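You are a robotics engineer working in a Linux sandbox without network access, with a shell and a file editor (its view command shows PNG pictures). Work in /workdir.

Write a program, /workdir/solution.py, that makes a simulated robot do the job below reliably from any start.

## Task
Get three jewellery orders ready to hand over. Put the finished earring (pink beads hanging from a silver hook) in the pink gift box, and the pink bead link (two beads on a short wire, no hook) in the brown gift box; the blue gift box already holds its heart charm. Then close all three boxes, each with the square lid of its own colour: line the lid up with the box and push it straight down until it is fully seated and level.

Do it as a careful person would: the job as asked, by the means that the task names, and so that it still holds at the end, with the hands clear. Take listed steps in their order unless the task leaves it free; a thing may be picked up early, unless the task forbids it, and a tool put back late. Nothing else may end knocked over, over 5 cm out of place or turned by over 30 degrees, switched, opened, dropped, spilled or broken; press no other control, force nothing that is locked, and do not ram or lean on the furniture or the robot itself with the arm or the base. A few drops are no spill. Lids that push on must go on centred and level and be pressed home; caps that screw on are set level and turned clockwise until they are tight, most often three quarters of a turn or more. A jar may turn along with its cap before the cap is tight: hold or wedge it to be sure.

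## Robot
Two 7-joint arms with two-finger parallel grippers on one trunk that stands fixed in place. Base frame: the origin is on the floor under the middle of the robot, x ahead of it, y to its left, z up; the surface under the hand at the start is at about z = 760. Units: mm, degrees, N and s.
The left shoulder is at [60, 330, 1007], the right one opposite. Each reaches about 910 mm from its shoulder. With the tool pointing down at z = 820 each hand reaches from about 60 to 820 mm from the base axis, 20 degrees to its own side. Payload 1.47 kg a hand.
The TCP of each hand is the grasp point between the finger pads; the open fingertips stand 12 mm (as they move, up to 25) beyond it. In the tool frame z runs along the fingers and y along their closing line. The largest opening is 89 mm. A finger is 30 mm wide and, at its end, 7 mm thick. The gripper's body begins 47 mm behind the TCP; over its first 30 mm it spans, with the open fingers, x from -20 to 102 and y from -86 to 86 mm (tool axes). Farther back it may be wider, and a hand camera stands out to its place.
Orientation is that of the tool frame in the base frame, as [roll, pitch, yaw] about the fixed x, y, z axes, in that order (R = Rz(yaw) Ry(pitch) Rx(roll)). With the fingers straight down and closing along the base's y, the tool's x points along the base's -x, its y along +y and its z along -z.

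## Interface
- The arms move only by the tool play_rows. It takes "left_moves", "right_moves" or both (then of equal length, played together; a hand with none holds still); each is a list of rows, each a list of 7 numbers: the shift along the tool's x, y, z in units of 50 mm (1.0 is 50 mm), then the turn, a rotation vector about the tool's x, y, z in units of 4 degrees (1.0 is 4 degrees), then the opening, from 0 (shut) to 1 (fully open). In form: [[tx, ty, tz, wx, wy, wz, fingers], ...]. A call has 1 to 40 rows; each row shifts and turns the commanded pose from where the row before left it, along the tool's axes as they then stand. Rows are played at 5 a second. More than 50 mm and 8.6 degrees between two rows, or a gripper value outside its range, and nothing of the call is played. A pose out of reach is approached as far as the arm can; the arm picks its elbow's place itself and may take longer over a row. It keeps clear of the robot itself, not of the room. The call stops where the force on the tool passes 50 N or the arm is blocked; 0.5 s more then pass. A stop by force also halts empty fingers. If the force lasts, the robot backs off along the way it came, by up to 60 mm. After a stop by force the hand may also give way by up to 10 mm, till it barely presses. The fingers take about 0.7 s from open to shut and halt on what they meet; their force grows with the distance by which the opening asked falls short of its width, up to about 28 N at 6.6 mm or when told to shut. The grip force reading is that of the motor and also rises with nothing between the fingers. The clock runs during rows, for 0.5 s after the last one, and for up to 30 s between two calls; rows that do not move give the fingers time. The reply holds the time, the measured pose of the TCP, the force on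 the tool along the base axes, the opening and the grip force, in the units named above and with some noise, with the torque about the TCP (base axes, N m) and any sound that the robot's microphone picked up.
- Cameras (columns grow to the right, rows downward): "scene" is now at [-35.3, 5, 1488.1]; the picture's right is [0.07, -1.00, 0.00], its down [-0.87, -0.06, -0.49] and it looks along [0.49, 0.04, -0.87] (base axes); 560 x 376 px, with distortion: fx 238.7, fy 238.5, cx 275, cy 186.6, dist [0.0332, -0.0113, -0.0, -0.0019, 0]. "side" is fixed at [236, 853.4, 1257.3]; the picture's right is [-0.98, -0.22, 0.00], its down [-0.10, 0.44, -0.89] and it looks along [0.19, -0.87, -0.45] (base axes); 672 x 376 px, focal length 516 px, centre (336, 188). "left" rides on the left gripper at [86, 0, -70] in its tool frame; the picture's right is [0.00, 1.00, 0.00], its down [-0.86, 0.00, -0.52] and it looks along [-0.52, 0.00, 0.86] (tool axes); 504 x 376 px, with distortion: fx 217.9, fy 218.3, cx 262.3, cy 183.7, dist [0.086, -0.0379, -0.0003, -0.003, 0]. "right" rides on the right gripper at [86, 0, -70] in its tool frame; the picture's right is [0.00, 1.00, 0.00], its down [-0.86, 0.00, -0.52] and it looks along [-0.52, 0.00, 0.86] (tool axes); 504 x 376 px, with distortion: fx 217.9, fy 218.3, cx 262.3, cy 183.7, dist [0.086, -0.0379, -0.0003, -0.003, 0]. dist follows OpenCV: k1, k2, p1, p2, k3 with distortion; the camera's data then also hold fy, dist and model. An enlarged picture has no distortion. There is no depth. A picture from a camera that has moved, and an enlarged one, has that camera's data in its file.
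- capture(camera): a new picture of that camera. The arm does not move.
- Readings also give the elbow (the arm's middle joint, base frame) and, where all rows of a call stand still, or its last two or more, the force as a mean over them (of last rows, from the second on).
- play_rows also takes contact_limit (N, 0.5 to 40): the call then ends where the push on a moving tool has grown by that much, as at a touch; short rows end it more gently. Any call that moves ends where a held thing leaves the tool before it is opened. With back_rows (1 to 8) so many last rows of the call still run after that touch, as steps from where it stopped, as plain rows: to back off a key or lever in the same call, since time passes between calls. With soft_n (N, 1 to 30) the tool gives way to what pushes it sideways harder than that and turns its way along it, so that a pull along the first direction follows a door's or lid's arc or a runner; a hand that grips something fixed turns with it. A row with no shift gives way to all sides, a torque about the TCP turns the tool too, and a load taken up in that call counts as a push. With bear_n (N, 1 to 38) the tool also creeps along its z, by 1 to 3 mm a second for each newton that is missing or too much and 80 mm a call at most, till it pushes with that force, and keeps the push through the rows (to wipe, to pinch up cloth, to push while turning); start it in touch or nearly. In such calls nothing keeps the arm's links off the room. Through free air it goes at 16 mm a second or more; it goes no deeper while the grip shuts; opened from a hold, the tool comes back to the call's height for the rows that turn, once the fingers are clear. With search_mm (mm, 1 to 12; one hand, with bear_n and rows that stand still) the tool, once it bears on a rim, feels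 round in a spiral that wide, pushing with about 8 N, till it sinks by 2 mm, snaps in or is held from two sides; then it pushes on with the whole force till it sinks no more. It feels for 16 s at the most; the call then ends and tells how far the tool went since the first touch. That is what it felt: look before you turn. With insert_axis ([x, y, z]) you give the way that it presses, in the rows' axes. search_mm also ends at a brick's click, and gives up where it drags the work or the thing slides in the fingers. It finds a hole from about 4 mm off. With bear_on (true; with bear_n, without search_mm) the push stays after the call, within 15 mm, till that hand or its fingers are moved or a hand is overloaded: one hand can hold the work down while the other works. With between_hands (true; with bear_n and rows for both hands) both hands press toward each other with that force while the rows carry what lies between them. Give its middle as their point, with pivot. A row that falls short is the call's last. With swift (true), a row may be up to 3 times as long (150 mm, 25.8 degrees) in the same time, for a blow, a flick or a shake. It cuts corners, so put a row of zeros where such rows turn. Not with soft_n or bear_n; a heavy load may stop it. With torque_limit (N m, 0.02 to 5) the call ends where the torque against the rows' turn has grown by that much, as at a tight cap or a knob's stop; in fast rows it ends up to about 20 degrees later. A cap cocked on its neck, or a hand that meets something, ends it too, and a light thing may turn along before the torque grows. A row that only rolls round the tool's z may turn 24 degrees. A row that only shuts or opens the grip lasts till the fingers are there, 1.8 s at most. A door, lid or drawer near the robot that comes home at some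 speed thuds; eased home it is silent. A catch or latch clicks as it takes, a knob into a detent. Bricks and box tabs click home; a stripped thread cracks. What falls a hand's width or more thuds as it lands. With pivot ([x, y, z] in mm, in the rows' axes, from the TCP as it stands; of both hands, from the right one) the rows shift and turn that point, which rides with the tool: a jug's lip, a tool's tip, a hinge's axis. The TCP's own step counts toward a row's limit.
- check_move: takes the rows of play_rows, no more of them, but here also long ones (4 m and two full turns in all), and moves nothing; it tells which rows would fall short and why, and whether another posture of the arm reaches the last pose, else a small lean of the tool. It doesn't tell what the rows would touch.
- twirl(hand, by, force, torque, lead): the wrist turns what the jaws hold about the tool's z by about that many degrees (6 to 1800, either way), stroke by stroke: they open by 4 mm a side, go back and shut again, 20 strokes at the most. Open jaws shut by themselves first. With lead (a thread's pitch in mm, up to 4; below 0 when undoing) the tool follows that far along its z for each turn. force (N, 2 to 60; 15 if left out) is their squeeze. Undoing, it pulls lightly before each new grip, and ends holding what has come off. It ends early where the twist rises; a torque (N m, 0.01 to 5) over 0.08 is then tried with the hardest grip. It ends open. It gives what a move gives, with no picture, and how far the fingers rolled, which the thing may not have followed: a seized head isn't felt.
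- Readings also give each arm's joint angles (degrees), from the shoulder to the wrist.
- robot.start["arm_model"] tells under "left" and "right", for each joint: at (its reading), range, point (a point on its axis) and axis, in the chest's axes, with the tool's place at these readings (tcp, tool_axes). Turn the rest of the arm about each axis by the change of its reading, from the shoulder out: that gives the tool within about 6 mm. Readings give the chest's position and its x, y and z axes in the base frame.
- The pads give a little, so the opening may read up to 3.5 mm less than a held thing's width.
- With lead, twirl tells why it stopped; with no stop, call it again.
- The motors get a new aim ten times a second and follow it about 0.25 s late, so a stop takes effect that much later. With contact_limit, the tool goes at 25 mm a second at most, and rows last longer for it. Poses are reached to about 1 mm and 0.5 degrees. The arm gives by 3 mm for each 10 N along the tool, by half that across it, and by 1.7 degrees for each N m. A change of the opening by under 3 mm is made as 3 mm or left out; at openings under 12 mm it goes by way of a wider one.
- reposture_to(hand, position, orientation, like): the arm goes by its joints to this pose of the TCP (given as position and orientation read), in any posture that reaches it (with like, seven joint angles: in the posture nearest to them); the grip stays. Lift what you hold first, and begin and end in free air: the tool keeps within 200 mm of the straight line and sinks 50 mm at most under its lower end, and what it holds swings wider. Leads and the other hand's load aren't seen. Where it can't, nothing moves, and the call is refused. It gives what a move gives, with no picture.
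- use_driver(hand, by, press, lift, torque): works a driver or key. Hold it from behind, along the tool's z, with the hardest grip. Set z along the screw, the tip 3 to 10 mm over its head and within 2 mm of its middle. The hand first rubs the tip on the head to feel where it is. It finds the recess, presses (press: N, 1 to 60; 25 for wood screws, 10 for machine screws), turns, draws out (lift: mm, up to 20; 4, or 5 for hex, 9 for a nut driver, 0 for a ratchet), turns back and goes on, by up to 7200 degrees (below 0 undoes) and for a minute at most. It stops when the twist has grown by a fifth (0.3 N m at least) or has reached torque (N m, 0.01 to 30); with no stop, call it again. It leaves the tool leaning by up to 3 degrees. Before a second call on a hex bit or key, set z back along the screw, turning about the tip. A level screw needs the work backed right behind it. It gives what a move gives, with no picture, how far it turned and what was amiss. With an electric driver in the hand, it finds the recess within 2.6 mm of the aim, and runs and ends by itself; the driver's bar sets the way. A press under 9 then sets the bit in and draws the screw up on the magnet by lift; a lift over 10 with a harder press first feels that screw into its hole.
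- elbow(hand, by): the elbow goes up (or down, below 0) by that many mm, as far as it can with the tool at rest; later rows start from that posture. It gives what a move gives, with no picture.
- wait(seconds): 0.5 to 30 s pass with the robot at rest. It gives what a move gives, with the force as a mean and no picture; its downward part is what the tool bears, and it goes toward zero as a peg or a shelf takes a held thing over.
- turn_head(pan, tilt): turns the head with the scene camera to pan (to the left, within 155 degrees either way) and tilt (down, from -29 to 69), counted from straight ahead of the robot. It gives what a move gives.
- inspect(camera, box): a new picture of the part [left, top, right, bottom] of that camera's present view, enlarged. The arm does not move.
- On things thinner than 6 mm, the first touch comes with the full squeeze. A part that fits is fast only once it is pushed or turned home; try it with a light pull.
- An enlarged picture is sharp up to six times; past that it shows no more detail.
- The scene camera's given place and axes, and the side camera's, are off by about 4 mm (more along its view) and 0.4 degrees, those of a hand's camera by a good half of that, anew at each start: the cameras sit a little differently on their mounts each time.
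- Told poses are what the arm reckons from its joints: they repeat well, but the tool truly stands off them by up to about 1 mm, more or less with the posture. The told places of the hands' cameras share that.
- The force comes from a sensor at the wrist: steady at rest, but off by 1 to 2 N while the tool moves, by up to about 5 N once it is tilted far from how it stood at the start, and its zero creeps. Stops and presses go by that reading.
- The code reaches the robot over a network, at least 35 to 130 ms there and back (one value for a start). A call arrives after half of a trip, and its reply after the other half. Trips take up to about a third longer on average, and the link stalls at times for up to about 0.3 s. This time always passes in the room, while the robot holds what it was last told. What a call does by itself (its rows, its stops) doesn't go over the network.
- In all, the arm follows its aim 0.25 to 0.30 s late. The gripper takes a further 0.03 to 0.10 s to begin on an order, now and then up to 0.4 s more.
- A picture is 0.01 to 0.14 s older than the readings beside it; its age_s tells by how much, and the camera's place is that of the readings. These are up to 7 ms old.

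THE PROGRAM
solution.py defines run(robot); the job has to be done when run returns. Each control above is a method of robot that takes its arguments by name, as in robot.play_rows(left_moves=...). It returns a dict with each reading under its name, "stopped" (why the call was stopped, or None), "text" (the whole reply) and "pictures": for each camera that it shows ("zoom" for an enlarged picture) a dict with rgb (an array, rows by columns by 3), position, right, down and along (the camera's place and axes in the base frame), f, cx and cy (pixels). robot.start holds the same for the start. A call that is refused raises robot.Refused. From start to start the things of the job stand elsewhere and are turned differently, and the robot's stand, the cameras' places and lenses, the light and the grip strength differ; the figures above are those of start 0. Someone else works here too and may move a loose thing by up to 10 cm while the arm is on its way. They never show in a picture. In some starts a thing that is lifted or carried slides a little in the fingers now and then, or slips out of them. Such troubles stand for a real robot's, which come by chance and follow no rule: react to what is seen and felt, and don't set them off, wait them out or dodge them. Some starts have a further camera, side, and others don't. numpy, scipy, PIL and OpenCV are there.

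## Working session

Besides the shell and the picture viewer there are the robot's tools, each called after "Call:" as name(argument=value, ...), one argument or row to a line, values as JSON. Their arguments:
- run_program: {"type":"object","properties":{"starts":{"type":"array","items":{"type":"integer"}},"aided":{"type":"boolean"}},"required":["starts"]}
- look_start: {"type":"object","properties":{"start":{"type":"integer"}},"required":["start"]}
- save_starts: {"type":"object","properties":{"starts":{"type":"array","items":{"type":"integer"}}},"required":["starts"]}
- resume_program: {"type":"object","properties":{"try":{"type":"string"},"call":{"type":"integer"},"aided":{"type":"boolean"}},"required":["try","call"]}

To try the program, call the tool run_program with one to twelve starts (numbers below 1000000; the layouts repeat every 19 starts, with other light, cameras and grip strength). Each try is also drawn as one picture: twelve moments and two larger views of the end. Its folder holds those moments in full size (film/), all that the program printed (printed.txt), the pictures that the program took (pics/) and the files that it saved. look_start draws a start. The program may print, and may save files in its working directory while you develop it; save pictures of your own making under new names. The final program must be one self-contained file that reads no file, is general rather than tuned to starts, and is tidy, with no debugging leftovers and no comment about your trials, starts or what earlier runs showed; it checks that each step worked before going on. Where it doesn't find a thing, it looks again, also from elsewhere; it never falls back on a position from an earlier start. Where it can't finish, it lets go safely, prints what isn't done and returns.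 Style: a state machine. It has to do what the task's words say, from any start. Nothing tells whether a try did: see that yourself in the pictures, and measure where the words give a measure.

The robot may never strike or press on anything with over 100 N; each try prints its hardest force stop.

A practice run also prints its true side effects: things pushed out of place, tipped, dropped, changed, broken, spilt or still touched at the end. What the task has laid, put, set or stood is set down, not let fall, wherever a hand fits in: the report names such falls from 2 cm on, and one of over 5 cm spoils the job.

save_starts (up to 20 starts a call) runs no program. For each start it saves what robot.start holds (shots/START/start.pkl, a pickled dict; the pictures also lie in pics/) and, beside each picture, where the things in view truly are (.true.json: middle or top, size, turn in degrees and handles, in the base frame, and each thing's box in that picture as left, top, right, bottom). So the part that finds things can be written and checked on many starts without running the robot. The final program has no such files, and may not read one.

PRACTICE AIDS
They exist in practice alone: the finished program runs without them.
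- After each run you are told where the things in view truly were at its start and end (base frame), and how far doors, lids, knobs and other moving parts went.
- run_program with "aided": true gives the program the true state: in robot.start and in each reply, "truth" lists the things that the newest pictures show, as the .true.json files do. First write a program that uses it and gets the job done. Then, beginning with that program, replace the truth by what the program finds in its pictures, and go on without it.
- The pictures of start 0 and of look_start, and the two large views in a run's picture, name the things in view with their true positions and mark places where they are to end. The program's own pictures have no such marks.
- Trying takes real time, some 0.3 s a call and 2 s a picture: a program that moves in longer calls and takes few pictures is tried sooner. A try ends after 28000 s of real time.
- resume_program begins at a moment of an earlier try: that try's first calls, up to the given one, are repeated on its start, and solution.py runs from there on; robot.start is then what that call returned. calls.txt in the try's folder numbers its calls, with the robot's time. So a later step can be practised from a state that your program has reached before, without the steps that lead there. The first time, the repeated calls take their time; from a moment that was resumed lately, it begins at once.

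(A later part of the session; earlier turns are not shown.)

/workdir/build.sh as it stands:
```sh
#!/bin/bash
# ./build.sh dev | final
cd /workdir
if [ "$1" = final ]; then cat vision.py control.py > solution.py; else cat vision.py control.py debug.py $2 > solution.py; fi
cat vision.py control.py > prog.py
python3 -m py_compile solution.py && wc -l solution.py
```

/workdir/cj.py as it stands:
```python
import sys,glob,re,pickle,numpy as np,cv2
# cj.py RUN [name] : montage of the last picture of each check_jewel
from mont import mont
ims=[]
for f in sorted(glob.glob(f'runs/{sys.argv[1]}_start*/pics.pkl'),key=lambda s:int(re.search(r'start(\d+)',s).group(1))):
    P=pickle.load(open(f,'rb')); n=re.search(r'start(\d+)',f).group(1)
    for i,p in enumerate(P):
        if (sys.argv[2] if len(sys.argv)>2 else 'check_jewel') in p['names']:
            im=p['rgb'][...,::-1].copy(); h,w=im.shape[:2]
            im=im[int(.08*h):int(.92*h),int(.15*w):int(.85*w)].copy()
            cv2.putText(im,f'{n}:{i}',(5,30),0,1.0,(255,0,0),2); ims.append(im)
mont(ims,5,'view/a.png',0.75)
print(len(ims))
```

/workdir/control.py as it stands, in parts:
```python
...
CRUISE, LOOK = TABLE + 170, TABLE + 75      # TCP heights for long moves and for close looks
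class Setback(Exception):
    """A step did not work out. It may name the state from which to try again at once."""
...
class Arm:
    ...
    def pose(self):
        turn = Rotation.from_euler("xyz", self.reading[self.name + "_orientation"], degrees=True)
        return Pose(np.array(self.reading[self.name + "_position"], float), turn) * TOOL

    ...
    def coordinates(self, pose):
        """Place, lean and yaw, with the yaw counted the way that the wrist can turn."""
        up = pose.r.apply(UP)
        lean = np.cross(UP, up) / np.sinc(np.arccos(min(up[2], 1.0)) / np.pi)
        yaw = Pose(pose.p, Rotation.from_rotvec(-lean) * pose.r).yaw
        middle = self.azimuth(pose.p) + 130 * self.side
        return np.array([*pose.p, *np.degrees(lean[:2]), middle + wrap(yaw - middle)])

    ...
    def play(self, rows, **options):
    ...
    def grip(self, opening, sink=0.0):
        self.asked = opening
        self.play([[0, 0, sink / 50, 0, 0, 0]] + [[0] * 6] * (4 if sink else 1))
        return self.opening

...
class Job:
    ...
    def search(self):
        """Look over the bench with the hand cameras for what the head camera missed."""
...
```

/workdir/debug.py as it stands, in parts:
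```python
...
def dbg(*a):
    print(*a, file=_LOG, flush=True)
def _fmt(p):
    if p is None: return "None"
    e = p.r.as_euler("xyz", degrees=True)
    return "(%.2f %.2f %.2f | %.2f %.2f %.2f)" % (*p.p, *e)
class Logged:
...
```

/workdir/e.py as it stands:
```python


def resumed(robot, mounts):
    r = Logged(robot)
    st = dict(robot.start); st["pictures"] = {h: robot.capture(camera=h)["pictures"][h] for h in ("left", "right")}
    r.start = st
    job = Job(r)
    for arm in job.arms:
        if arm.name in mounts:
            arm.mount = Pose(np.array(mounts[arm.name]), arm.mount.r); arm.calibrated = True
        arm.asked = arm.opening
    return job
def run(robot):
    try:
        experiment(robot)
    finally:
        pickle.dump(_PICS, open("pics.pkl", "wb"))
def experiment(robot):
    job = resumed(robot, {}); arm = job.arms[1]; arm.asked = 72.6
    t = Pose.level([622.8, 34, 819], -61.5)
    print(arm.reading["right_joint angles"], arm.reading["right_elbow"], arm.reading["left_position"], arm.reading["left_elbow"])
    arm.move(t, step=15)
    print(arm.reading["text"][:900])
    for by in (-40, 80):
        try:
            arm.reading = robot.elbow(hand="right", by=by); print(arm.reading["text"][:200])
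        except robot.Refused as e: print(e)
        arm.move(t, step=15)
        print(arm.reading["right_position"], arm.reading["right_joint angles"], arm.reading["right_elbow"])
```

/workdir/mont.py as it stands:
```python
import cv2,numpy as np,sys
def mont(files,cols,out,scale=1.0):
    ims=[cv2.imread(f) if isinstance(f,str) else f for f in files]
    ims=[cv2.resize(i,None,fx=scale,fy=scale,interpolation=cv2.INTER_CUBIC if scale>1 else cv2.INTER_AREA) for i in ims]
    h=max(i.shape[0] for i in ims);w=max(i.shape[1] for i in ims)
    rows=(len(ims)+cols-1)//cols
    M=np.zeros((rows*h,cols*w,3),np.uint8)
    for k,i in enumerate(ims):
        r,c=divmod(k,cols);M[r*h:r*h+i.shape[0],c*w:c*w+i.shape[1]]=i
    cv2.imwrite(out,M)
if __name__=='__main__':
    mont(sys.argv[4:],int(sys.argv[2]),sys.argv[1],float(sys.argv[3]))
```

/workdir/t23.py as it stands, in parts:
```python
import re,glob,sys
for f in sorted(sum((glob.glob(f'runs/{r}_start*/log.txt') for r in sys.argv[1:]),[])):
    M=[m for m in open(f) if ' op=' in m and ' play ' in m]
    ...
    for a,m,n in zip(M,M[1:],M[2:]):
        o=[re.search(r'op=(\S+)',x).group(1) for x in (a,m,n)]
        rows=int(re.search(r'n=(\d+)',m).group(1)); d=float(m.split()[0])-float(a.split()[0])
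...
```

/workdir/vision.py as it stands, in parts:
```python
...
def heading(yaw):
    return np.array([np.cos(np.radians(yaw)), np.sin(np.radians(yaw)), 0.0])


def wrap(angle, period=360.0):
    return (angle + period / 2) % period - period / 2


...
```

View /workdir/view/a.png

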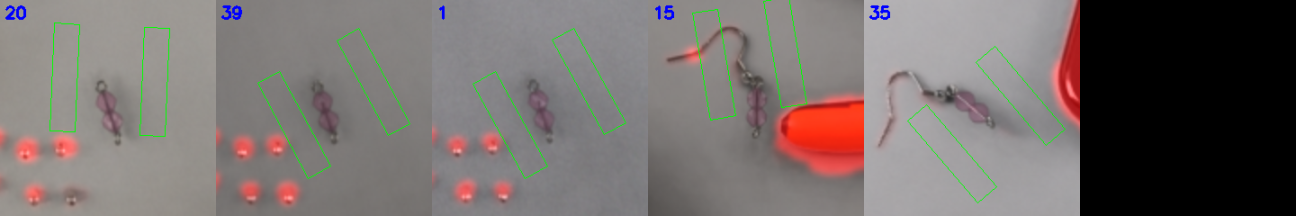

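Call:
run_program(
  starts=[34,53,20,58,77,32,28,36,21,22],
)

```text
start 34: the program ran to its end; ended at 235 s after 162 calls; force stops 0; side effects: none; picture: runs/024_start34/film.png
truly, at the start (base frame, mm): gift box middle [409.0, 47.0, 773.0], turned 35.0 degrees; gift box middle [583.0, -32.0, 773.0], turned 160.0 degrees; gift box lid middle [585.0, -344.0, 766.0], turned -160.0 degrees; gift box lid middle [413.0, -100.0, 766.0], turned -172.0 degrees; gift box lid middle [475.0, 233.0, 766.0], turned -133.0 degrees; gift box middle [530.0, 110.0, 773.0], turned -90.0 degrees; round-nose pliers handle middle [632.0, -55.0, 766.0], turned to -0.0 degrees (shut 0.0, open 15.0); round-nose pliers middle [657.0, -52.0, 766.0], turned -90.0 degrees; kitchen scale tare button middle [624.0, 615.0, 779.0], slid to -0.0 (shut 0.0, open 2.0); heart charm middle [539.0, 110.0, 762.0], turned -90.0 degrees; sorting dish middle [700.0, -200.0, 772.0], turned -90.0 degrees; steel bangle middle [750.0, -285.0, 762.0], turned -90.0 degrees; kitchen scale middle [710.0, 670.0, 769.0], turned -90.0 degrees
truly, at the end (base frame, mm): gift box middle [409.0, 47.0, 773.0], turned 35.0 degrees; gift box middle [584.0, -31.0, 773.0], turned 160.0 degrees; gift box lid middle [584.0, -31.0, 781.0], turned -110.0 degrees; gift box lid middle [409.0, 47.0, 781.0], turned 125.0 degrees; gift box lid middle [531.0, 110.0, 781.0], turned 180.0 degrees; gift box middle [530.0, 110.0, 773.0], turned -90.0 degrees; kitchen scale tare button middle [624.0, 615.0, 779.0], slid to -0.0 (shut 0.0, open 2.0)
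truly, parts that move: round-nose pliers handle turns from 0 (shut) to 15 (open) degrees: -0 at the start, -0 to -0 on the way, -0 at the end; kitchen scale tare button slides from 0 (shut) to 2 (open) mm: -0 at the start, -0 to -0 on the way, -0 at the end; flat-nose pliers handle turns from 0 (shut) to 24 (open) degrees: -0 at the start, -0 to -0 on the way, -0 at the end; bead drop turns from -125 (shut) to 125 (open) degrees: -60.6 at the start, -60.6 to -13.7 on the way, -34.9 at the end; resin lamp key slides from 0 (shut) to 2 (open) mm: -0 at the start, -0 to -0 on the way, -0 at the end
Both pieces are packed and all three boxes are closed.

start 53: the program ran to its end; ended at 255 s after 180 calls; force stops 0; side effects: none; picture: runs/024_start53/film.png
truly, at the start (base frame, mm): bead link middle [744.0, 346.0, 763.0], turned -97.0 degrees; gift box middle [409.0, 47.0, 773.0], turned 35.0 degrees; gift box middle [583.0, -32.0, 773.0], turned 160.0 degrees; gift box lid middle [585.0, -344.0, 766.0], turned -160.0 degrees; gift box lid middle [413.0, -100.0, 766.0], turned -172.0 degrees; gift box lid middle [475.0, 233.0, 766.0], turned -133.0 degrees; gift box middle [530.0, 110.0, 773.0], turned -90.0 degrees; round-nose pliers handle middle [632.0, -55.0, 766.0], turned to -0.0 degrees (shut 0.0, open 15.0); heart charm middle [539.0, 110.0, 762.0], turned -90.0 degrees; round-nose pliers middle [657.0, -52.0, 766.0], turned -90.0 degrees; sorting dish middle [700.0, -200.0, 772.0], turned -90.0 degrees; sorting dish middle [680.0, 380.0, 772.0], turned -90.0 degrees; steel bangle middle [750.0, -285.0, 762.0], turned -90.0 degrees; brass bangle middle [720.0, -370.0, 762.0], turned -90.0 degrees
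truly, at the end (base frame, mm): bead link middle [408.0, 48.0, 765.0], turned 124.0 degrees; gift box middle [409.0, 47.0, 773.0], turned 35.0 degrees; gift box middle [582.0, -34.0, 773.0], turned 160.0 degrees; gift box lid middle [582.0, -33.0, 781.0], turned -110.0 degrees; gift box lid middle [409.0, 47.0, 781.0], turned 125.0 degrees; gift box lid middle [530.0, 110.0, 781.0], turned 90.0 degrees; gift box middle [530.0, 110.0, 773.0], turned -90.0 degrees; kitchen scale tare button middle [624.0, 615.0, 779.0], slid to -0.0 (shut 0.0, open 2.0)
truly, parts that move: round-nose pliers handle turns from 0 (shut) to 15 (open) degrees: -0 at the start, -0 to -0 on the way, -0 at the end; kitchen scale tare button slides from 0 (shut) to 2 (open) mm: -0 at the start, -0 to -0 on the way, -0 at the end; flat-nose pliers handle turns from 0 (shut) to 24 (open) degrees: -0 at the start, -0 to -0 on the way, -0 at the end; bead drop turns from -125 (shut) to 125 (open) degrees: -60.6 at the start, -60.6 to -13.1 on the way, -39.2 at the end
brown: the lid caught on the rim
Both pieces are packed and all three boxes are closed.

start 20: the program ran to its end; ended at 231 s after 175 calls; force stops 0; side effects: none; picture: runs/024_start20/film.png
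truly, at the start (base frame, mm): gift box middle [379.0, 83.0, 773.0], turned -172.0 degrees; gift box middle [491.0, -14.0, 773.0], turned -89.0 degrees; gift box lid middle [498.0, -112.0, 766.0], turned 118.0 degrees; gift box lid middle [364.0, -8.0, 766.0], turned 87.0 degrees; gift box lid middle [420.0, 494.0, 766.0], turned 90.0 degrees; gift box middle [480.0, 160.0, 773.0], turned -90.0 degrees; heart charm middle [489.0, 160.0, 762.0], turned -90.0 degrees; round-nose pliers handle middle [582.0, -5.0, 766.0], turned to -0.0 degrees (shut 0.0, open 15.0); round-nose pliers middle [607.0, -1.0, 766.0], turned -90.0 degrees; sorting dish middle [650.0, -150.0, 772.0], turned -90.0 degrees; sorting dish middle [630.0, 430.0, 772.0], turned -90.0 degrees
truly, at the end (base frame, mm): gift box middle [380.0, 82.0, 773.0], turned -172.0 degrees; gift box middle [489.0, -14.0, 773.0], turned -89.0 degrees; gift box lid middle [490.0, -13.0, 781.0], turned 91.0 degrees; gift box lid middle [381.0, 81.0, 781.0], turned 98.0 degrees; gift box lid middle [481.0, 159.0, 781.0], turned 0.0 degrees; gift box middle [480.0, 159.0, 773.0], turned -90.0 degrees; kitchen scale tare button middle [574.0, 665.0, 779.0], slid to -0.0 (shut 0.0, open 2.0); sponge middle [630.0, -430.0, 776.0]; sorting dish middle [630.0, 430.0, 772.0], turned -90.0 degrees; water jug middle [680.0, -575.0, 832.0], turned -70.0 degrees
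truly, parts that move: round-nose pliers handle turns from 0 (shut) to 15 (open) degrees: -0 at the start, -0 to -0 on the way, -0 at the end; kitchen scale tare button slides from 0 (shut) to 2 (open) mm: -0 at the start, -0 to -0 on the way, -0 at the end; cleaner time key slides from 0 (shut) to 2 (open) mm: -0 at the start, -0 to -0 on the way, -0 at the end; flat-nose pliers handle turns from 0 (shut) to 24 (open) degrees: -0 at the start, -0 to -0 on the way, -0 at the end; bead drop turns from -125 (shut) to 125 (open) degrees: -60.6 at the start, -60.6 to -7.8 on the way, -19.9 at the end; hook eye turns from 0 (shut) to 70 (open) degrees: -0 at the start, -0 to -0 on the way, -0 at the end
pink: the lid caught on the rim
Both pieces are packed and all three boxes are closed.

start 58: the program ran to its end; ended at 218 s after 162 calls; force stops 0; side effects: none; picture: runs/024_start58/film.png
truly, at the start (base frame, mm): gift box middle [379.0, 83.0, 773.0], turned -172.0 degrees; gift box middle [491.0, -14.0, 773.0], turned -89.0 degrees; gift box lid middle [498.0, -112.0, 766.0], turned 118.0 degrees; gift box lid middle [364.0, -8.0, 766.0], turned 87.0 degrees; gift box lid middle [420.0, 494.0, 766.0], turned 90.0 degrees; gift box middle [480.0, 160.0, 773.0], turned -90.0 degrees; heart charm middle [489.0, 160.0, 762.0], turned -90.0 degrees; sorting dish middle [630.0, 430.0, 772.0], turned -90.0 degrees; round-nose pliers handle middle [582.0, -5.0, 766.0], turned to -0.0 degrees (shut 0.0, open 15.0); round-nose pliers middle [607.0, -2.0, 766.0], turned -90.0 degrees; sorting dish middle [650.0, -150.0, 772.0], turned -90.0 degrees; sorting dish middle [710.0, 520.0, 772.0], turned -90.0 degrees
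truly, at the end (base frame, mm): gift box middle [381.0, 82.0, 773.0], turned -172.0 degrees; gift box middle [491.0, -15.0, 773.0], turned -89.0 degrees; gift box lid middle [491.0, -15.0, 781.0], turned 91.0 degrees; gift box lid middle [381.0, 82.0, 781.0], turned -172.0 degrees; gift box lid middle [480.0, 159.0, 781.0], turned 0.0 degrees; gift box middle [480.0, 159.0, 773.0], turned -90.0 degrees; kitchen scale tare button middle [574.0, 665.0, 779.0], slid to -0.0 (shut 0.0, open 2.0); sponge middle [630.0, -430.0, 776.0]; sorting dish middle [630.0, 430.0, 772.0], turned -90.0 degrees; water jug middle [680.0, -575.0, 832.0], turned -70.0 degrees
truly, parts that move: round-nose pliers handle turns from 0 (shut) to 15 (open) degrees: -0 at the start, -0 to -0 on the way, -0 at the end; kitchen scale tare button slides from 0 (shut) to 2 (open) mm: -0 at the start, -0 to -0 on the way, -0 at the end; flat-nose pliers handle turns from 0 (shut) to 24 (open) degrees: -0 at the start, -0 to -0 on the way, -0 at the end; bead drop turns from -125 (shut) to 125 (open) degrees: -60.6 at the start, -60.6 to -13.4 on the way, -50.6 at the end; hook eye turns from 0 (shut) to 70 (open) degrees: -0 at the start, -0 to -0 on the way, -0 at the end
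Both pieces are packed and all three boxes are closed.

start 77: the program ran to its end; ended at 252 s after 178 calls; force stops 0; side effects: none; picture: runs/024_start77/film.png
truly, at the start (base frame, mm): bead link middle [592.0, 236.0, 763.0], turned 108.0 degrees; gift box middle [379.0, 83.0, 773.0], turned -172.0 degrees; gift box middle [491.0, -14.0, 773.0], turned -89.0 degrees; gift box lid middle [498.0, -112.0, 766.0], turned 118.0 degrees; gift box lid middle [364.0, -8.0, 766.0], turned 87.0 degrees; gift box lid middle [420.0, 494.0, 766.0], turned 90.0 degrees; gift box middle [480.0, 160.0, 773.0], turned -90.0 degrees; heart charm middle [489.0, 160.0, 762.0], turned -90.0 degrees; round-nose pliers handle middle [582.0, -5.0, 766.0], turned to -0.0 degrees (shut 0.0, open 15.0); sorting dish middle [650.0, -150.0, 772.0], turned -90.0 degrees; round-nose pliers middle [607.0, -2.0, 766.0], turned -90.0 degrees; sorting dish middle [630.0, 430.0, 772.0], turned -90.0 degrees; steel bangle middle [700.0, -235.0, 762.0], turned -90.0 degrees; brass bangle middle [670.0, -320.0, 762.0], turned -90.0 degrees; bead drop middle [752.0, -174.0, 763.0], turned to -60.6 degrees (shut -125.0, open 125.0); sponge middle [630.0, -430.0, 776.0]
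truly, at the end (base frame, mm): gift box middle [380.0, 82.0, 773.0], turned -172.0 degrees; gift box middle [492.0, -13.0, 773.0], turned -88.0 degrees; gift box lid middle [492.0, -13.0, 781.0], turned -178.0 degrees; gift box lid middle [381.0, 81.0, 781.0], turned 98.0 degrees; gift box lid middle [481.0, 159.0, 781.0], turned -90.0 degrees; gift box middle [480.0, 159.0, 773.0], turned -90.0 degrees; sponge middle [630.0, -430.0, 776.0]; sorting dish middle [630.0, 430.0, 772.0], turned -90.0 degrees; water jug middle [680.0, -575.0, 832.0], turned -70.0 degrees
truly, parts that move: round-nose pliers handle turns from 0 (shut) to 15 (open) degrees: -0 at the start, -0 to -0 on the way, -0 at the end; bead drop turns from -125 (shut) to 125 (open) degrees: -60.6 at the start, -65.5 to 80.4 on the way, -14.7 at the end; kitchen scale tare button slides from 0 (shut) to 2 (open) mm: -0 at the start, -0 to -0 on the way, -0 at the end; flat-nose pliers handle turns from 0 (shut) to 24 (open) degrees: -0 at the start, -0 to -0 on the way, -0 at the end; hook eye turns from 0 (shut) to 70 (open) degrees: -0 at the start, -0 to -0 on the way, -0 at the end; cleaner time key slides from 0 (shut) to 2 (open) mm: -0 at the start, -0 to -0 on the way, -0 at the end; cleaner lid turns from 0 (shut) to 100 (open) degrees: -0 at the start, -0 to -0 on the way, -0 at the end; cleaner start key slides from 0 (shut) to 2 (open) mm: -0 at the start, -0 to -0 on the way, -0 at the end
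Both pieces are packed and all three boxes are closed.

start 32: the program ran to its end; ended at 218 s after 157 calls; force stops 0; side effects: none; picture: runs/024_start32/film.png
truly, at the start (base frame, mm): gift box middle [389.0, 26.0, 773.0], turned -91.0 degrees; gift box middle [493.0, -4.0, 773.0], turned 80.0 degrees; gift box lid middle [535.0, -248.0, 766.0], turned -6.0 degrees; gift box lid middle [384.0, -107.0, 766.0], turned 162.0 degrees; gift box lid middle [373.0, 312.0, 766.0], turned -153.0 degrees; gift box middle [480.0, 110.0, 773.0], turned -90.0 degrees; heart charm middle [489.0, 110.0, 762.0], turned -90.0 degrees; round-nose pliers handle middle [582.0, -55.0, 766.0], turned to -0.0 degrees (shut 0.0, open 15.0); bead drop middle [598.0, -333.0, 763.0], turned to -60.6 degrees (shut -125.0, open 125.0); round-nose pliers middle [607.0, -52.0, 766.0], turned -90.0 degrees; sorting dish middle [650.0, -200.0, 772.0], turned -90.0 degrees; steel bangle middle [700.0, -285.0, 762.0], turned -90.0 degrees; brass bangle middle [670.0, -370.0, 762.0], turned -90.0 degrees; sorting dish middle [630.0, 380.0, 772.0], turned -90.0 degrees; sponge middle [630.0, -480.0, 776.0]; flat-nose pliers handle middle [784.0, 25.0, 764.0], turned to -0.0 degrees (shut 0.0, open 24.0)
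truly, at the end (base frame, mm): gift box middle [388.0, 25.0, 773.0], turned -91.0 degrees; gift box middle [492.0, -4.0, 773.0], turned 80.0 degrees; gift box lid middle [492.0, -4.0, 781.0], turned 80.0 degrees; gift box lid middle [388.0, 25.0, 781.0], turned -91.0 degrees; gift box lid middle [480.0, 109.0, 781.0], turned 180.0 degrees; gift box middle [480.0, 109.0, 773.0], turned -90.0 degrees; sponge middle [630.0, -480.0, 776.0]
truly, parts that move: round-nose pliers handle turns from 0 (shut) to 15 (open) degrees: -0 at the start, -0 to -0 on the way, -0 at the end; bead drop turns from -125 (shut) to 125 (open) degrees: -60.6 at the start, -67.2 to -9.9 on the way, -32.4 at the end; flat-nose pliers handle turns from 0 (shut) to 24 (open) degrees: -0 at the start, -0 to -0 on the way, -0 at the end; kitchen scale tare button slides from 0 (shut) to 2 (open) mm: -0 at the start, -0 to -0 on the way, -0 at the end; cleaner time key slides from 0 (shut) to 2 (open) mm: -0 at the start, -0 to -0 on the way, -0 at the end
Both pieces are packed and all three boxes are closed.

start 28: the program ran to its end; ended at 235 s after 163 calls; force stops 0; side effects: none; picture: runs/024_start28/film.png
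truly, at the start (base frame, mm): gift box middle [483.0, -109.0, 773.0], turned 165.0 degrees; gift box middle [475.0, 80.0, 773.0], turned -61.0 degrees; gift box lid middle [634.0, -26.0, 766.0], turned -11.0 degrees; gift box lid middle [472.0, -212.0, 766.0], turned -105.0 degrees; gift box lid middle [613.0, 420.0, 766.0], turned 3.0 degrees; gift box middle [580.0, 110.0, 773.0], turned -90.0 degrees; heart charm middle [589.0, 110.0, 762.0], turned -90.0 degrees; round-nose pliers handle middle [682.0, -55.0, 766.0], turned to -0.0 degrees (shut 0.0, open 15.0); round-nose pliers middle [707.0, -52.0, 766.0], turned -90.0 degrees; sorting dish middle [750.0, -200.0, 772.0], turned -90.0 degrees; sorting dish middle [730.0, 380.0, 772.0], turned -90.0 degrees
truly, at the end (base frame, mm): gift box middle [483.0, -108.0, 773.0], turned 165.0 degrees; gift box middle [475.0, 81.0, 773.0], turned -61.0 degrees; gift box lid middle [475.0, 81.0, 781.0], turned -61.0 degrees; gift box lid middle [483.0, -109.0, 781.0], turned -15.0 degrees; gift box lid middle [580.0, 109.0, 781.0], turned -90.0 degrees; gift box middle [580.0, 109.0, 773.0], turned -90.0 degrees
truly, parts that move: round-nose pliers handle turns from 0 (shut) to 15 (open) degrees: -0 at the start, -0 to -0 on the way, -0 at the end; flat-nose pliers handle turns from 0 (shut) to 24 (open) degrees: -0 at the start, -0 to -0 on the way, -0 at the end; cleaner time key slides from 0 (shut) to 2 (open) mm: -0 at the start, -0 to -0 on the way, -0 at the end; cleaner start key slides from 0 (shut) to 2 (open) mm: -0 at the start, -0 to -0 on the way, -0 at the end; top drawer unit drawer slides from 0 (shut) to 455 (open) mm: 0 at the start, 0 to 0 on the way, 0 at the end; bead drop turns from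 -125 (shut) to 125 (open) degrees: -60.6 at the start, -60.6 to -14.6 on the way, -40.8 at the end; kitchen scale tare button slides from 0 (shut) to 2 (open) mm: -0 at the start, -0 to -0 on the way, -0 at the end
Both pieces are packed and all three boxes are closed.

start 36: the program ran to its end; ended at 232 s after 173 calls; force stops 0; side effects: none; picture: runs/024_start36/film.png
truly, at the start (base frame, mm): bead link middle [526.0, 210.0, 763.0], turned -75.0 degrees; gift box middle [377.0, -22.0, 773.0], turned -164.0 degrees; gift box middle [386.0, 106.0, 773.0], turned -160.0 degrees; gift box lid middle [511.0, -161.0, 766.0], turned 150.0 degrees; gift box lid middle [369.0, -228.0, 766.0], turned 72.0 degrees; gift box lid middle [408.0, 376.0, 766.0], turned 119.0 degrees; gift box middle [480.0, 110.0, 773.0], turned -90.0 degrees; heart charm middle [489.0, 110.0, 762.0], turned -90.0 degrees; round-nose pliers handle middle [582.0, -55.0, 766.0], turned to -0.0 degrees (shut 0.0, open 15.0); round-nose pliers middle [607.0, -52.0, 766.0], turned -90.0 degrees; sorting dish middle [650.0, -200.0, 772.0], turned -90.0 degrees; bead drop middle [530.0, -420.0, 763.0], turned to -60.6 degrees (shut -125.0, open 125.0); steel bangle middle [700.0, -285.0, 762.0], turned -90.0 degrees; sorting dish middle [630.0, 380.0, 772.0], turned -90.0 degrees; brass bangle middle [670.0, -370.0, 762.0], turned -90.0 degrees; sponge middle [630.0, -480.0, 776.0]
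truly, at the end (base frame, mm): gift box middle [378.0, -22.0, 773.0], turned -164.0 degrees; gift box middle [386.0, 106.0, 773.0], turned -160.0 degrees; gift box lid middle [386.0, 106.0, 781.0], turned -160.0 degrees; gift box lid middle [378.0, -22.0, 781.0], turned 106.0 degrees; gift box lid middle [480.0, 109.0, 781.0], turned 90.0 degrees; gift box middle [480.0, 109.0, 773.0], turned -90.0 degrees; kitchen scale tare button middle [574.0, 615.0, 779.0], slid to -0.0 (shut 0.0, open 2.0); sponge middle [630.0, -480.0, 776.0]
truly, parts that move: round-nose pliers handle turns from 0 (shut) to 15 (open) degrees: -0 at the start, -0 to -0 on the way, -0 at the end; bead drop turns from -125 (shut) to 125 (open) degrees: -60.6 at the start, -68.1 to -11.1 on the way, -33.6 at the end; kitchen scale tare button slides from 0 (shut) to 2 (open) mm: -0 at the start, -0 to -0 on the way, -0 at the end; flat-nose pliers handle turns from 0 (shut) to 24 (open) degrees: -0 at the start, -0 to -0 on the way, -0 at the end
blue: the lid caught on the rim
Both pieces are packed and all three boxes are closed.

start 21: the program ran to its end; ended at 232 s after 178 calls; force stops 0; side effects: none; picture: runs/024_start21/film.png
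truly, at the start (base frame, mm): gift box middle [484.0, -137.0, 773.0], turned -130.0 degrees; gift box middle [387.0, 25.0, 773.0], turned -110.0 degrees; gift box lid middle [369.0, -221.0, 766.0], turned 11.0 degrees; gift box lid middle [473.0, -403.0, 766.0], turned -29.0 degrees; gift box lid middle [400.0, 371.0, 766.0], turned 8.0 degrees; gift box middle [480.0, 60.0, 773.0], turned -90.0 degrees; bead drop middle [527.0, -228.0, 763.0], turned to -60.6 degrees (shut -125.0, open 125.0); heart charm middle [489.0, 60.0, 762.0], turned -90.0 degrees; sorting dish middle [650.0, -250.0, 772.0], turned -90.0 degrees; round-nose pliers handle middle [582.0, -105.0, 766.0], turned to -0.0 degrees (shut 0.0, open 15.0); brass bangle middle [670.0, -420.0, 762.0], turned -90.0 degrees; round-nose pliers middle [607.0, -102.0, 766.0], turned -90.0 degrees; steel bangle middle [700.0, -335.0, 762.0], turned -90.0 degrees; sorting dish middle [630.0, 330.0, 772.0], turned -90.0 degrees; sponge middle [630.0, -530.0, 776.0]
truly, at the end (base frame, mm): gift box middle [485.0, -137.0, 773.0], turned -130.0 degrees; gift box middle [389.0, 25.0, 773.0], turned -110.0 degrees; gift box lid middle [389.0, 26.0, 781.0], turned 70.0 degrees; gift box lid middle [484.0, -137.0, 781.0], turned 50.0 degrees; gift box lid middle [481.0, 59.0, 781.0], turned -90.0 degrees; gift box middle [480.0, 59.0, 773.0], turned -90.0 degrees; kitchen scale tare button middle [574.0, 565.0, 779.0], slid to -0.0 (shut 0.0, open 2.0); sponge middle [630.0, -530.0, 776.0]
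truly, parts that move: bead drop turns from -125 (shut) to 125 (open) degrees: -60.6 at the start, -60.6 to -14.4 on the way, -39.1 at the end; round-nose pliers handle turns from 0 (shut) to 15 (open) degrees: -0 at the start, -0 to -0 on the way, -0 at the end; kitchen scale tare button slides from 0 (shut) to 2 (open) mm: -0 at the start, -0 to -0 on the way, -0 at the end; flat-nose pliers handle turns from 0 (shut) to 24 (open) degrees: -0 at the start, -0 to -0 on the way, -0 at the end; hook eye turns from 0 (shut) to 70 (open) degrees: -0 at the start, -0 to -0 on the way, -0 at the end; hook eye turns from 0 (shut) to 70 (open) degrees: -0 at the start, -0 to -0 on the way, -0 at the end; hook eye turns from 0 (shut) to 70 (open) degrees: -0 at the start, -0 to -0 on the way, -0 at the end; cleaner time key slides from 0 (shut) to 2 (open) mm: -0 at the start, -0 to -0 on the way, -0 at the end
brown: the lid caught on the rim
Both pieces are packed and all three boxes are closed.

start 22: the program ran to its end; ended at 226 s after 168 calls; force stops 0; side effects: none; picture: runs/024_start22/film.png
truly, at the start (base frame, mm): gift box middle [449.0, -136.0, 773.0], turned 149.0 degrees; gift box middle [475.0, 103.0, 773.0], turned -79.0 degrees; gift box lid middle [583.0, -110.0, 766.0], turned 144.0 degrees; gift box lid middle [448.0, -347.0, 766.0], turned -82.0 degrees; gift box lid middle [601.0, 492.0, 766.0], turned -147.0 degrees; gift box middle [580.0, 160.0, 773.0], turned -90.0 degrees; bead drop middle [531.0, -256.0, 763.0], turned to -60.6 degrees (shut -125.0, open 125.0); heart charm middle [589.0, 160.0, 762.0], turned -90.0 degrees; round-nose pliers handle middle [682.0, -5.0, 766.0], turned to -0.0 degrees (shut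 0.0, open 15.0); sorting dish middle [750.0, -150.0, 772.0], turned -90.0 degrees; round-nose pliers middle [707.0, -2.0, 766.0], turned -90.0 degrees
truly, at the end (base frame, mm): gift box middle [450.0, -136.0, 773.0], turned 149.0 degrees; gift box middle [475.0, 102.0, 773.0], turned -79.0 degrees; gift box lid middle [474.0, 103.0, 781.0], turned -169.0 degrees; gift box lid middle [451.0, -136.0, 781.0], turned 59.0 degrees; gift box lid middle [580.0, 159.0, 781.0], turned -180.0 degrees; gift box middle [580.0, 160.0, 773.0], turned -90.0 degrees
truly, parts that move: bead drop turns from -125 (shut) to 125 (open) degrees: -60.6 at the start, -60.6 to -2.5 on the way, -20.4 at the end; round-nose pliers handle turns from 0 (shut) to 15 (open) degrees: -0 at the start, -0 to -0 on the way, -0 at the end; top drawer unit drawer slides from 0 (shut) to 455 (open) mm: 0 at the start, 0 to 0 on the way, 0 at the end; flat-nose pliers handle turns from 0 (shut) to 24 (open) degrees: -0 at the start, -0 to -0 on the way, -0 at the end; kitchen scale tare button slides from 0 (shut) to 2 (open) mm: -0 at the start, -0 to -0 on the way, -0 at the end
blue: the lid caught on the rim
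Both pieces are packed and all three boxes are closed.
```

```bash
cd /workdir; cat > ev.py <<'EOF'
import sys,glob,re,numpy as np
# ev.py RUNS : moved things, slides, catches
for r in sys.argv[1].split(','):
  for f in sorted(glob.glob(f'runs/{r}_start*/log.txt')):
    L=open(f).read().split('\n'); ev=[]; st=''; last=None; hist=[]
    for i,l in enumerate(L):
        if l.startswith('=='): st=l[3:]; last=None
        m=re.search(r'(sight_lid find_lid|sight_box) (\d+) (None|\((\S+) (\S+))',l)
        if m:
            if m.group(3)=='None': ev.append(st+' none'+m.group(2))
            else:
                p=np.array([float(m.group(4)),float(m.group(5))])
                if last is not None and np.linalg.norm(p-last)>3: ev.append(st+' jump%.0f'%np.linalg.norm(p-last))
                last=p
        if 'left the tool' in l and '!!' not in l: ev.append(st+' LEFT op='+re.search(r'op=(\S+)',l).group(1))
        if 'caught on the rim' in l or 'slid in' in l:
            sh=[x for x in L[i-4:i] if 'SHIFT' in x]; se=[x for x in L[i-12:i] if 'SETTLE' in x]
            ev.append(st+' '+l[11:].split()[2]+' '+(re.sub(r'\s+',' ',sh[-1]) if sh else 'force')+(' settle '+se[-1].split('] [')[1].split(']')[0] if se else ''))
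        m=re.search(r'in_hand \((\S+) (\S+) (\S+) \| (\S+) (\S+) (\S+)\)',l)
        if m and 'align' in st and (abs(float(m.group(1)))>2 or abs(float(m.group(5)))>3): ev.append(st+' '+m.group(0))
    if ev: print(f.split('/')[1],'; '.join(ev).replace("'",""))
EOF
python3 ev.py 022,023,024 | cut -c1-420; python3 cj.py 024
```

```text
022_start10 align_lid [pink] none50; align_lid [pink] none150; align_lid [pink] none150; align_lid [pink] none50; align_lid [pink] jump155; align_lid [pink] jump38; align_lid [pink] jump6; push_lid [blue] caught  SHIFT (0.09 0.04 0.66 | -0.81 0.93 0.06) 1.80 share 0.99 settle -0.25  0.36 -0.27; push_lid [blue] caught  SHIFT (0.24 -0.03 0.15 | -0.09 2.23 0.14) 1.69 share 1.00 settle  0.   -0.33 -0.51; align_lid [blue]
022_start12 find_lid [pink] jump23
022_start14 find_lid [pink] none55
022_start15 find_lid [pink] jump3
022_start17 pick_lid [blue] LEFT op=73.7/0.3; align_lid [blue] jump8
022_start3 align_lid [blue] none50; align_lid [blue] none150
022_start6 pick_lid [pink] LEFT op=74.1/1.2
023_start24 find_lid [brown] none55
023_start27 pick_lid [pink] LEFT op=73.5/0.6
023_start28 put_jewel [link] jump32; put_jewel [link] jump38; put_jewel [link] jump69; put_jewel [link] jump33; put_jewel [link] jump7; align_lid [blue] jump6
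023_start32 find_lid [blue] none55
023_start35 find_lid [pink] none55; find_lid [pink] jump10
023_start38 pick_lid [brown] LEFT op=74.3/1.9
024_start20 push_lid [pink] caught  SHIFT (-0.00 0.11 1.07 | -1.54 0.18 -0.21) 2.20 share 0.97 settle  0.16 -0.01  0.41
024_start21 find_lid [brown] jump24; find_lid [brown] jump51; push_lid [brown] caught  SHIFT (0.19 0.02 0.01 | -0.46 2.00 0.23) 1.64 share 0.98 settle -0.12  0.05  0.77
024_start22 push_lid [blue] caught  SHIFT (-0.36 -0.09 -0.40 | 0.29 -3.76 -0.11) 3.06 share 0.80 settle -0.09  0.16 -0.11; align_lid [blue] in_hand (-1.05 -0.09 -8.04 | 0.34 -3.85 -0.19)
024_start36 pick_lid [pink] LEFT op=73.6/0.1; push_lid [blue] caught  SHIFT (0.19 -0.17 0.30 | 0.71 1.55 0.08) 1.79 share 1.00 settle  0.08 -0.2  -0.65
024_start53 find_lid [pink] jump62; find_lid [pink] jump21; push_lid [brown] caught  SHIFT (-0.42 0.02 0.34 | -0.58 -4.10 0.09) 3.45 share 0.54 settle -0.23 -0.07  0.06; align_lid [brown] in_hand (-0.81 0.13 -7.54 | -0.94 -3.62 -0.04); pick_lid [blue] LEFT op=74.0/0.1
024_start58 find_lid [brown] jump10
024_start77 find_lid [pink] jump26
21
```

View /workdir/view/a.png

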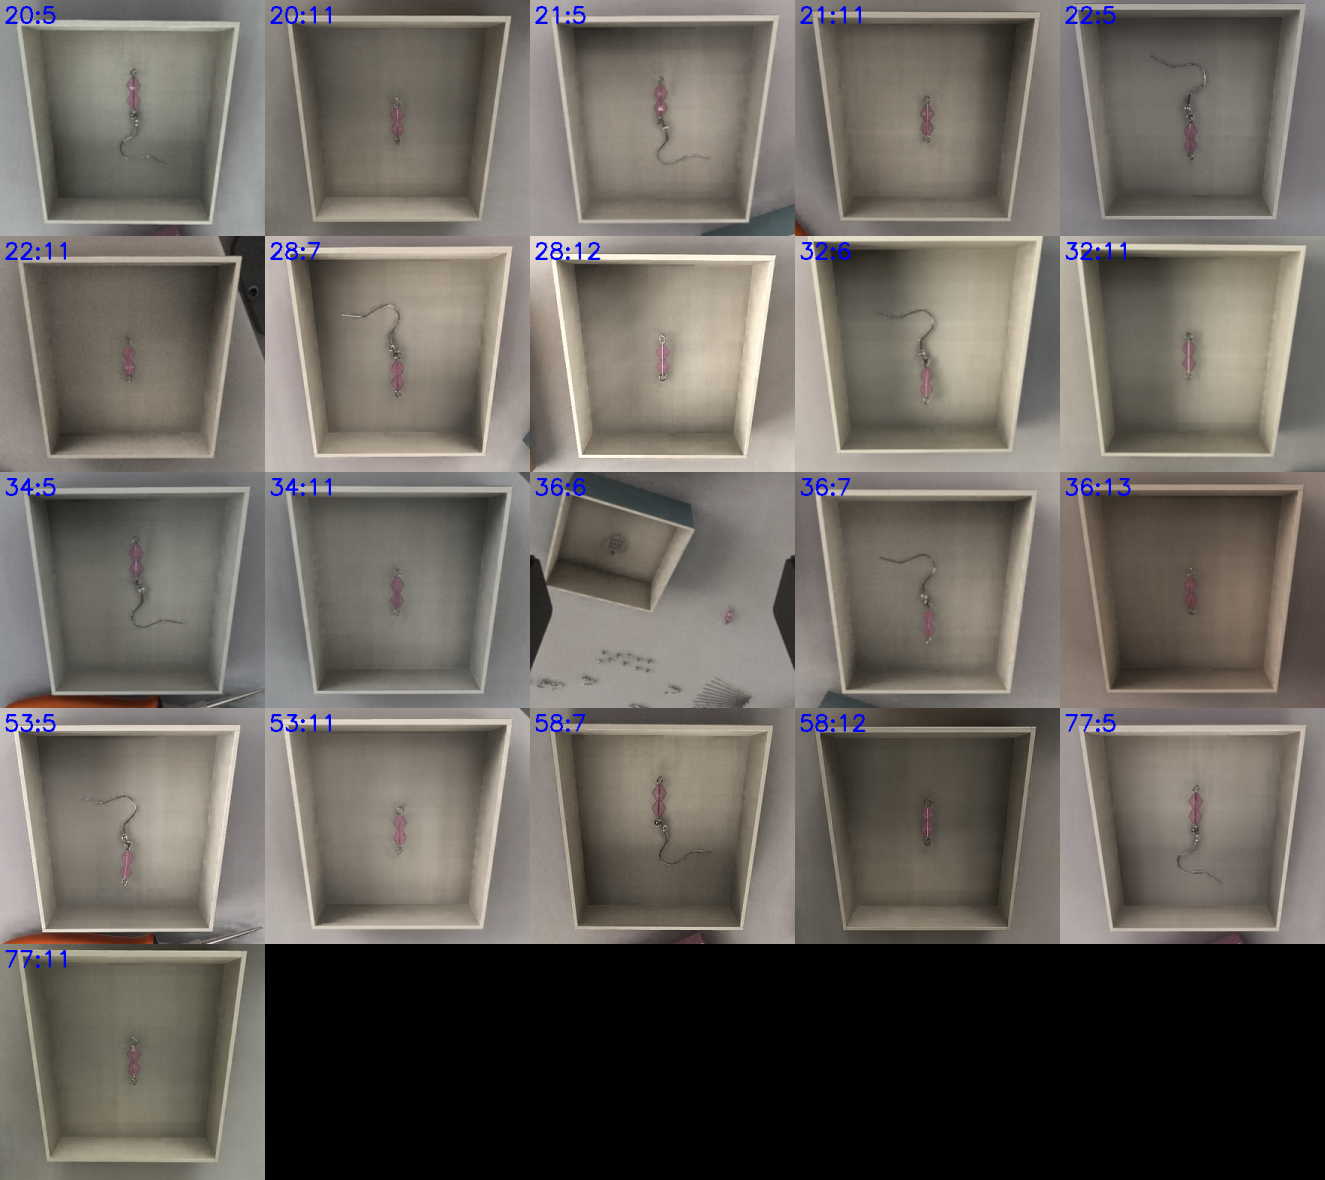

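```bash
cd /workdir; cat > inj.py <<'EOF'

# ---- practice only: let go once in each step
import random
TRIES = 6
_J = {}
_hover = Arm.hover
def _drop(arm):
    was = arm.asked
    arm.grip(was + (12 if was < 20 else 6)); arm.play([[0] * 6] * 2); arm.grip(was)
    dbg("!! INJECT", _J["job"].step, _J["mode"], _fmt(arm.pose))
    raise Setback("*")
def _hover2(self, point, yaw, height=LOOK, beyond=0.0, step=40.0):
    job = _J["job"]
    if sys._getframe(1).f_code.co_name == "approach_box" and job.step not in _J and job.step in _J["steps"]:
        _J[job.step] = 1
        u = _J["rng"].random(); _J["mode"] = "mid" if u < 0.45 else "hover"
        if u < 0.45:
            f = _J["rng"].uniform(0.15, 0.95)
            p = self.pose.p + f * (point + beyond * heading(yaw) - self.pose.p)
            y0 = self.coordinates(self.pose)[5]
            _hover(self, p, y0 + f * wrap(yaw - y0), height, 0, step)
        else:
            _hover(self, point, yaw, height, beyond, step)
        _drop(self)
    _hover(self, point, yaw, height, beyond, step)
Arm.hover = _hover2
_as = Job.after_setback
def _after(self, trouble):
    import io, contextlib
    with contextlib.redirect_stdout(io.StringIO()):
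        return _as(self, trouble)
Job.after_setback = _after
def run(robot):
    job = _J["job"] = Job(Logged(robot))
    _J["rng"] = random.Random(str(robot.start["left_position"])); _J["steps"] = STEPS
    job.todo = list(STEPS)
    try:
        job.run()
    finally:
        pickle.dump(_PICS, open("pics.pkl", "wb"))
EOF
(cat inj.py; echo 'STEPS = ["earring", "link", "pink", "brown", "blue"]') > e.py; ./build.sh dev e.py
```

```text
1437 solution.py
```

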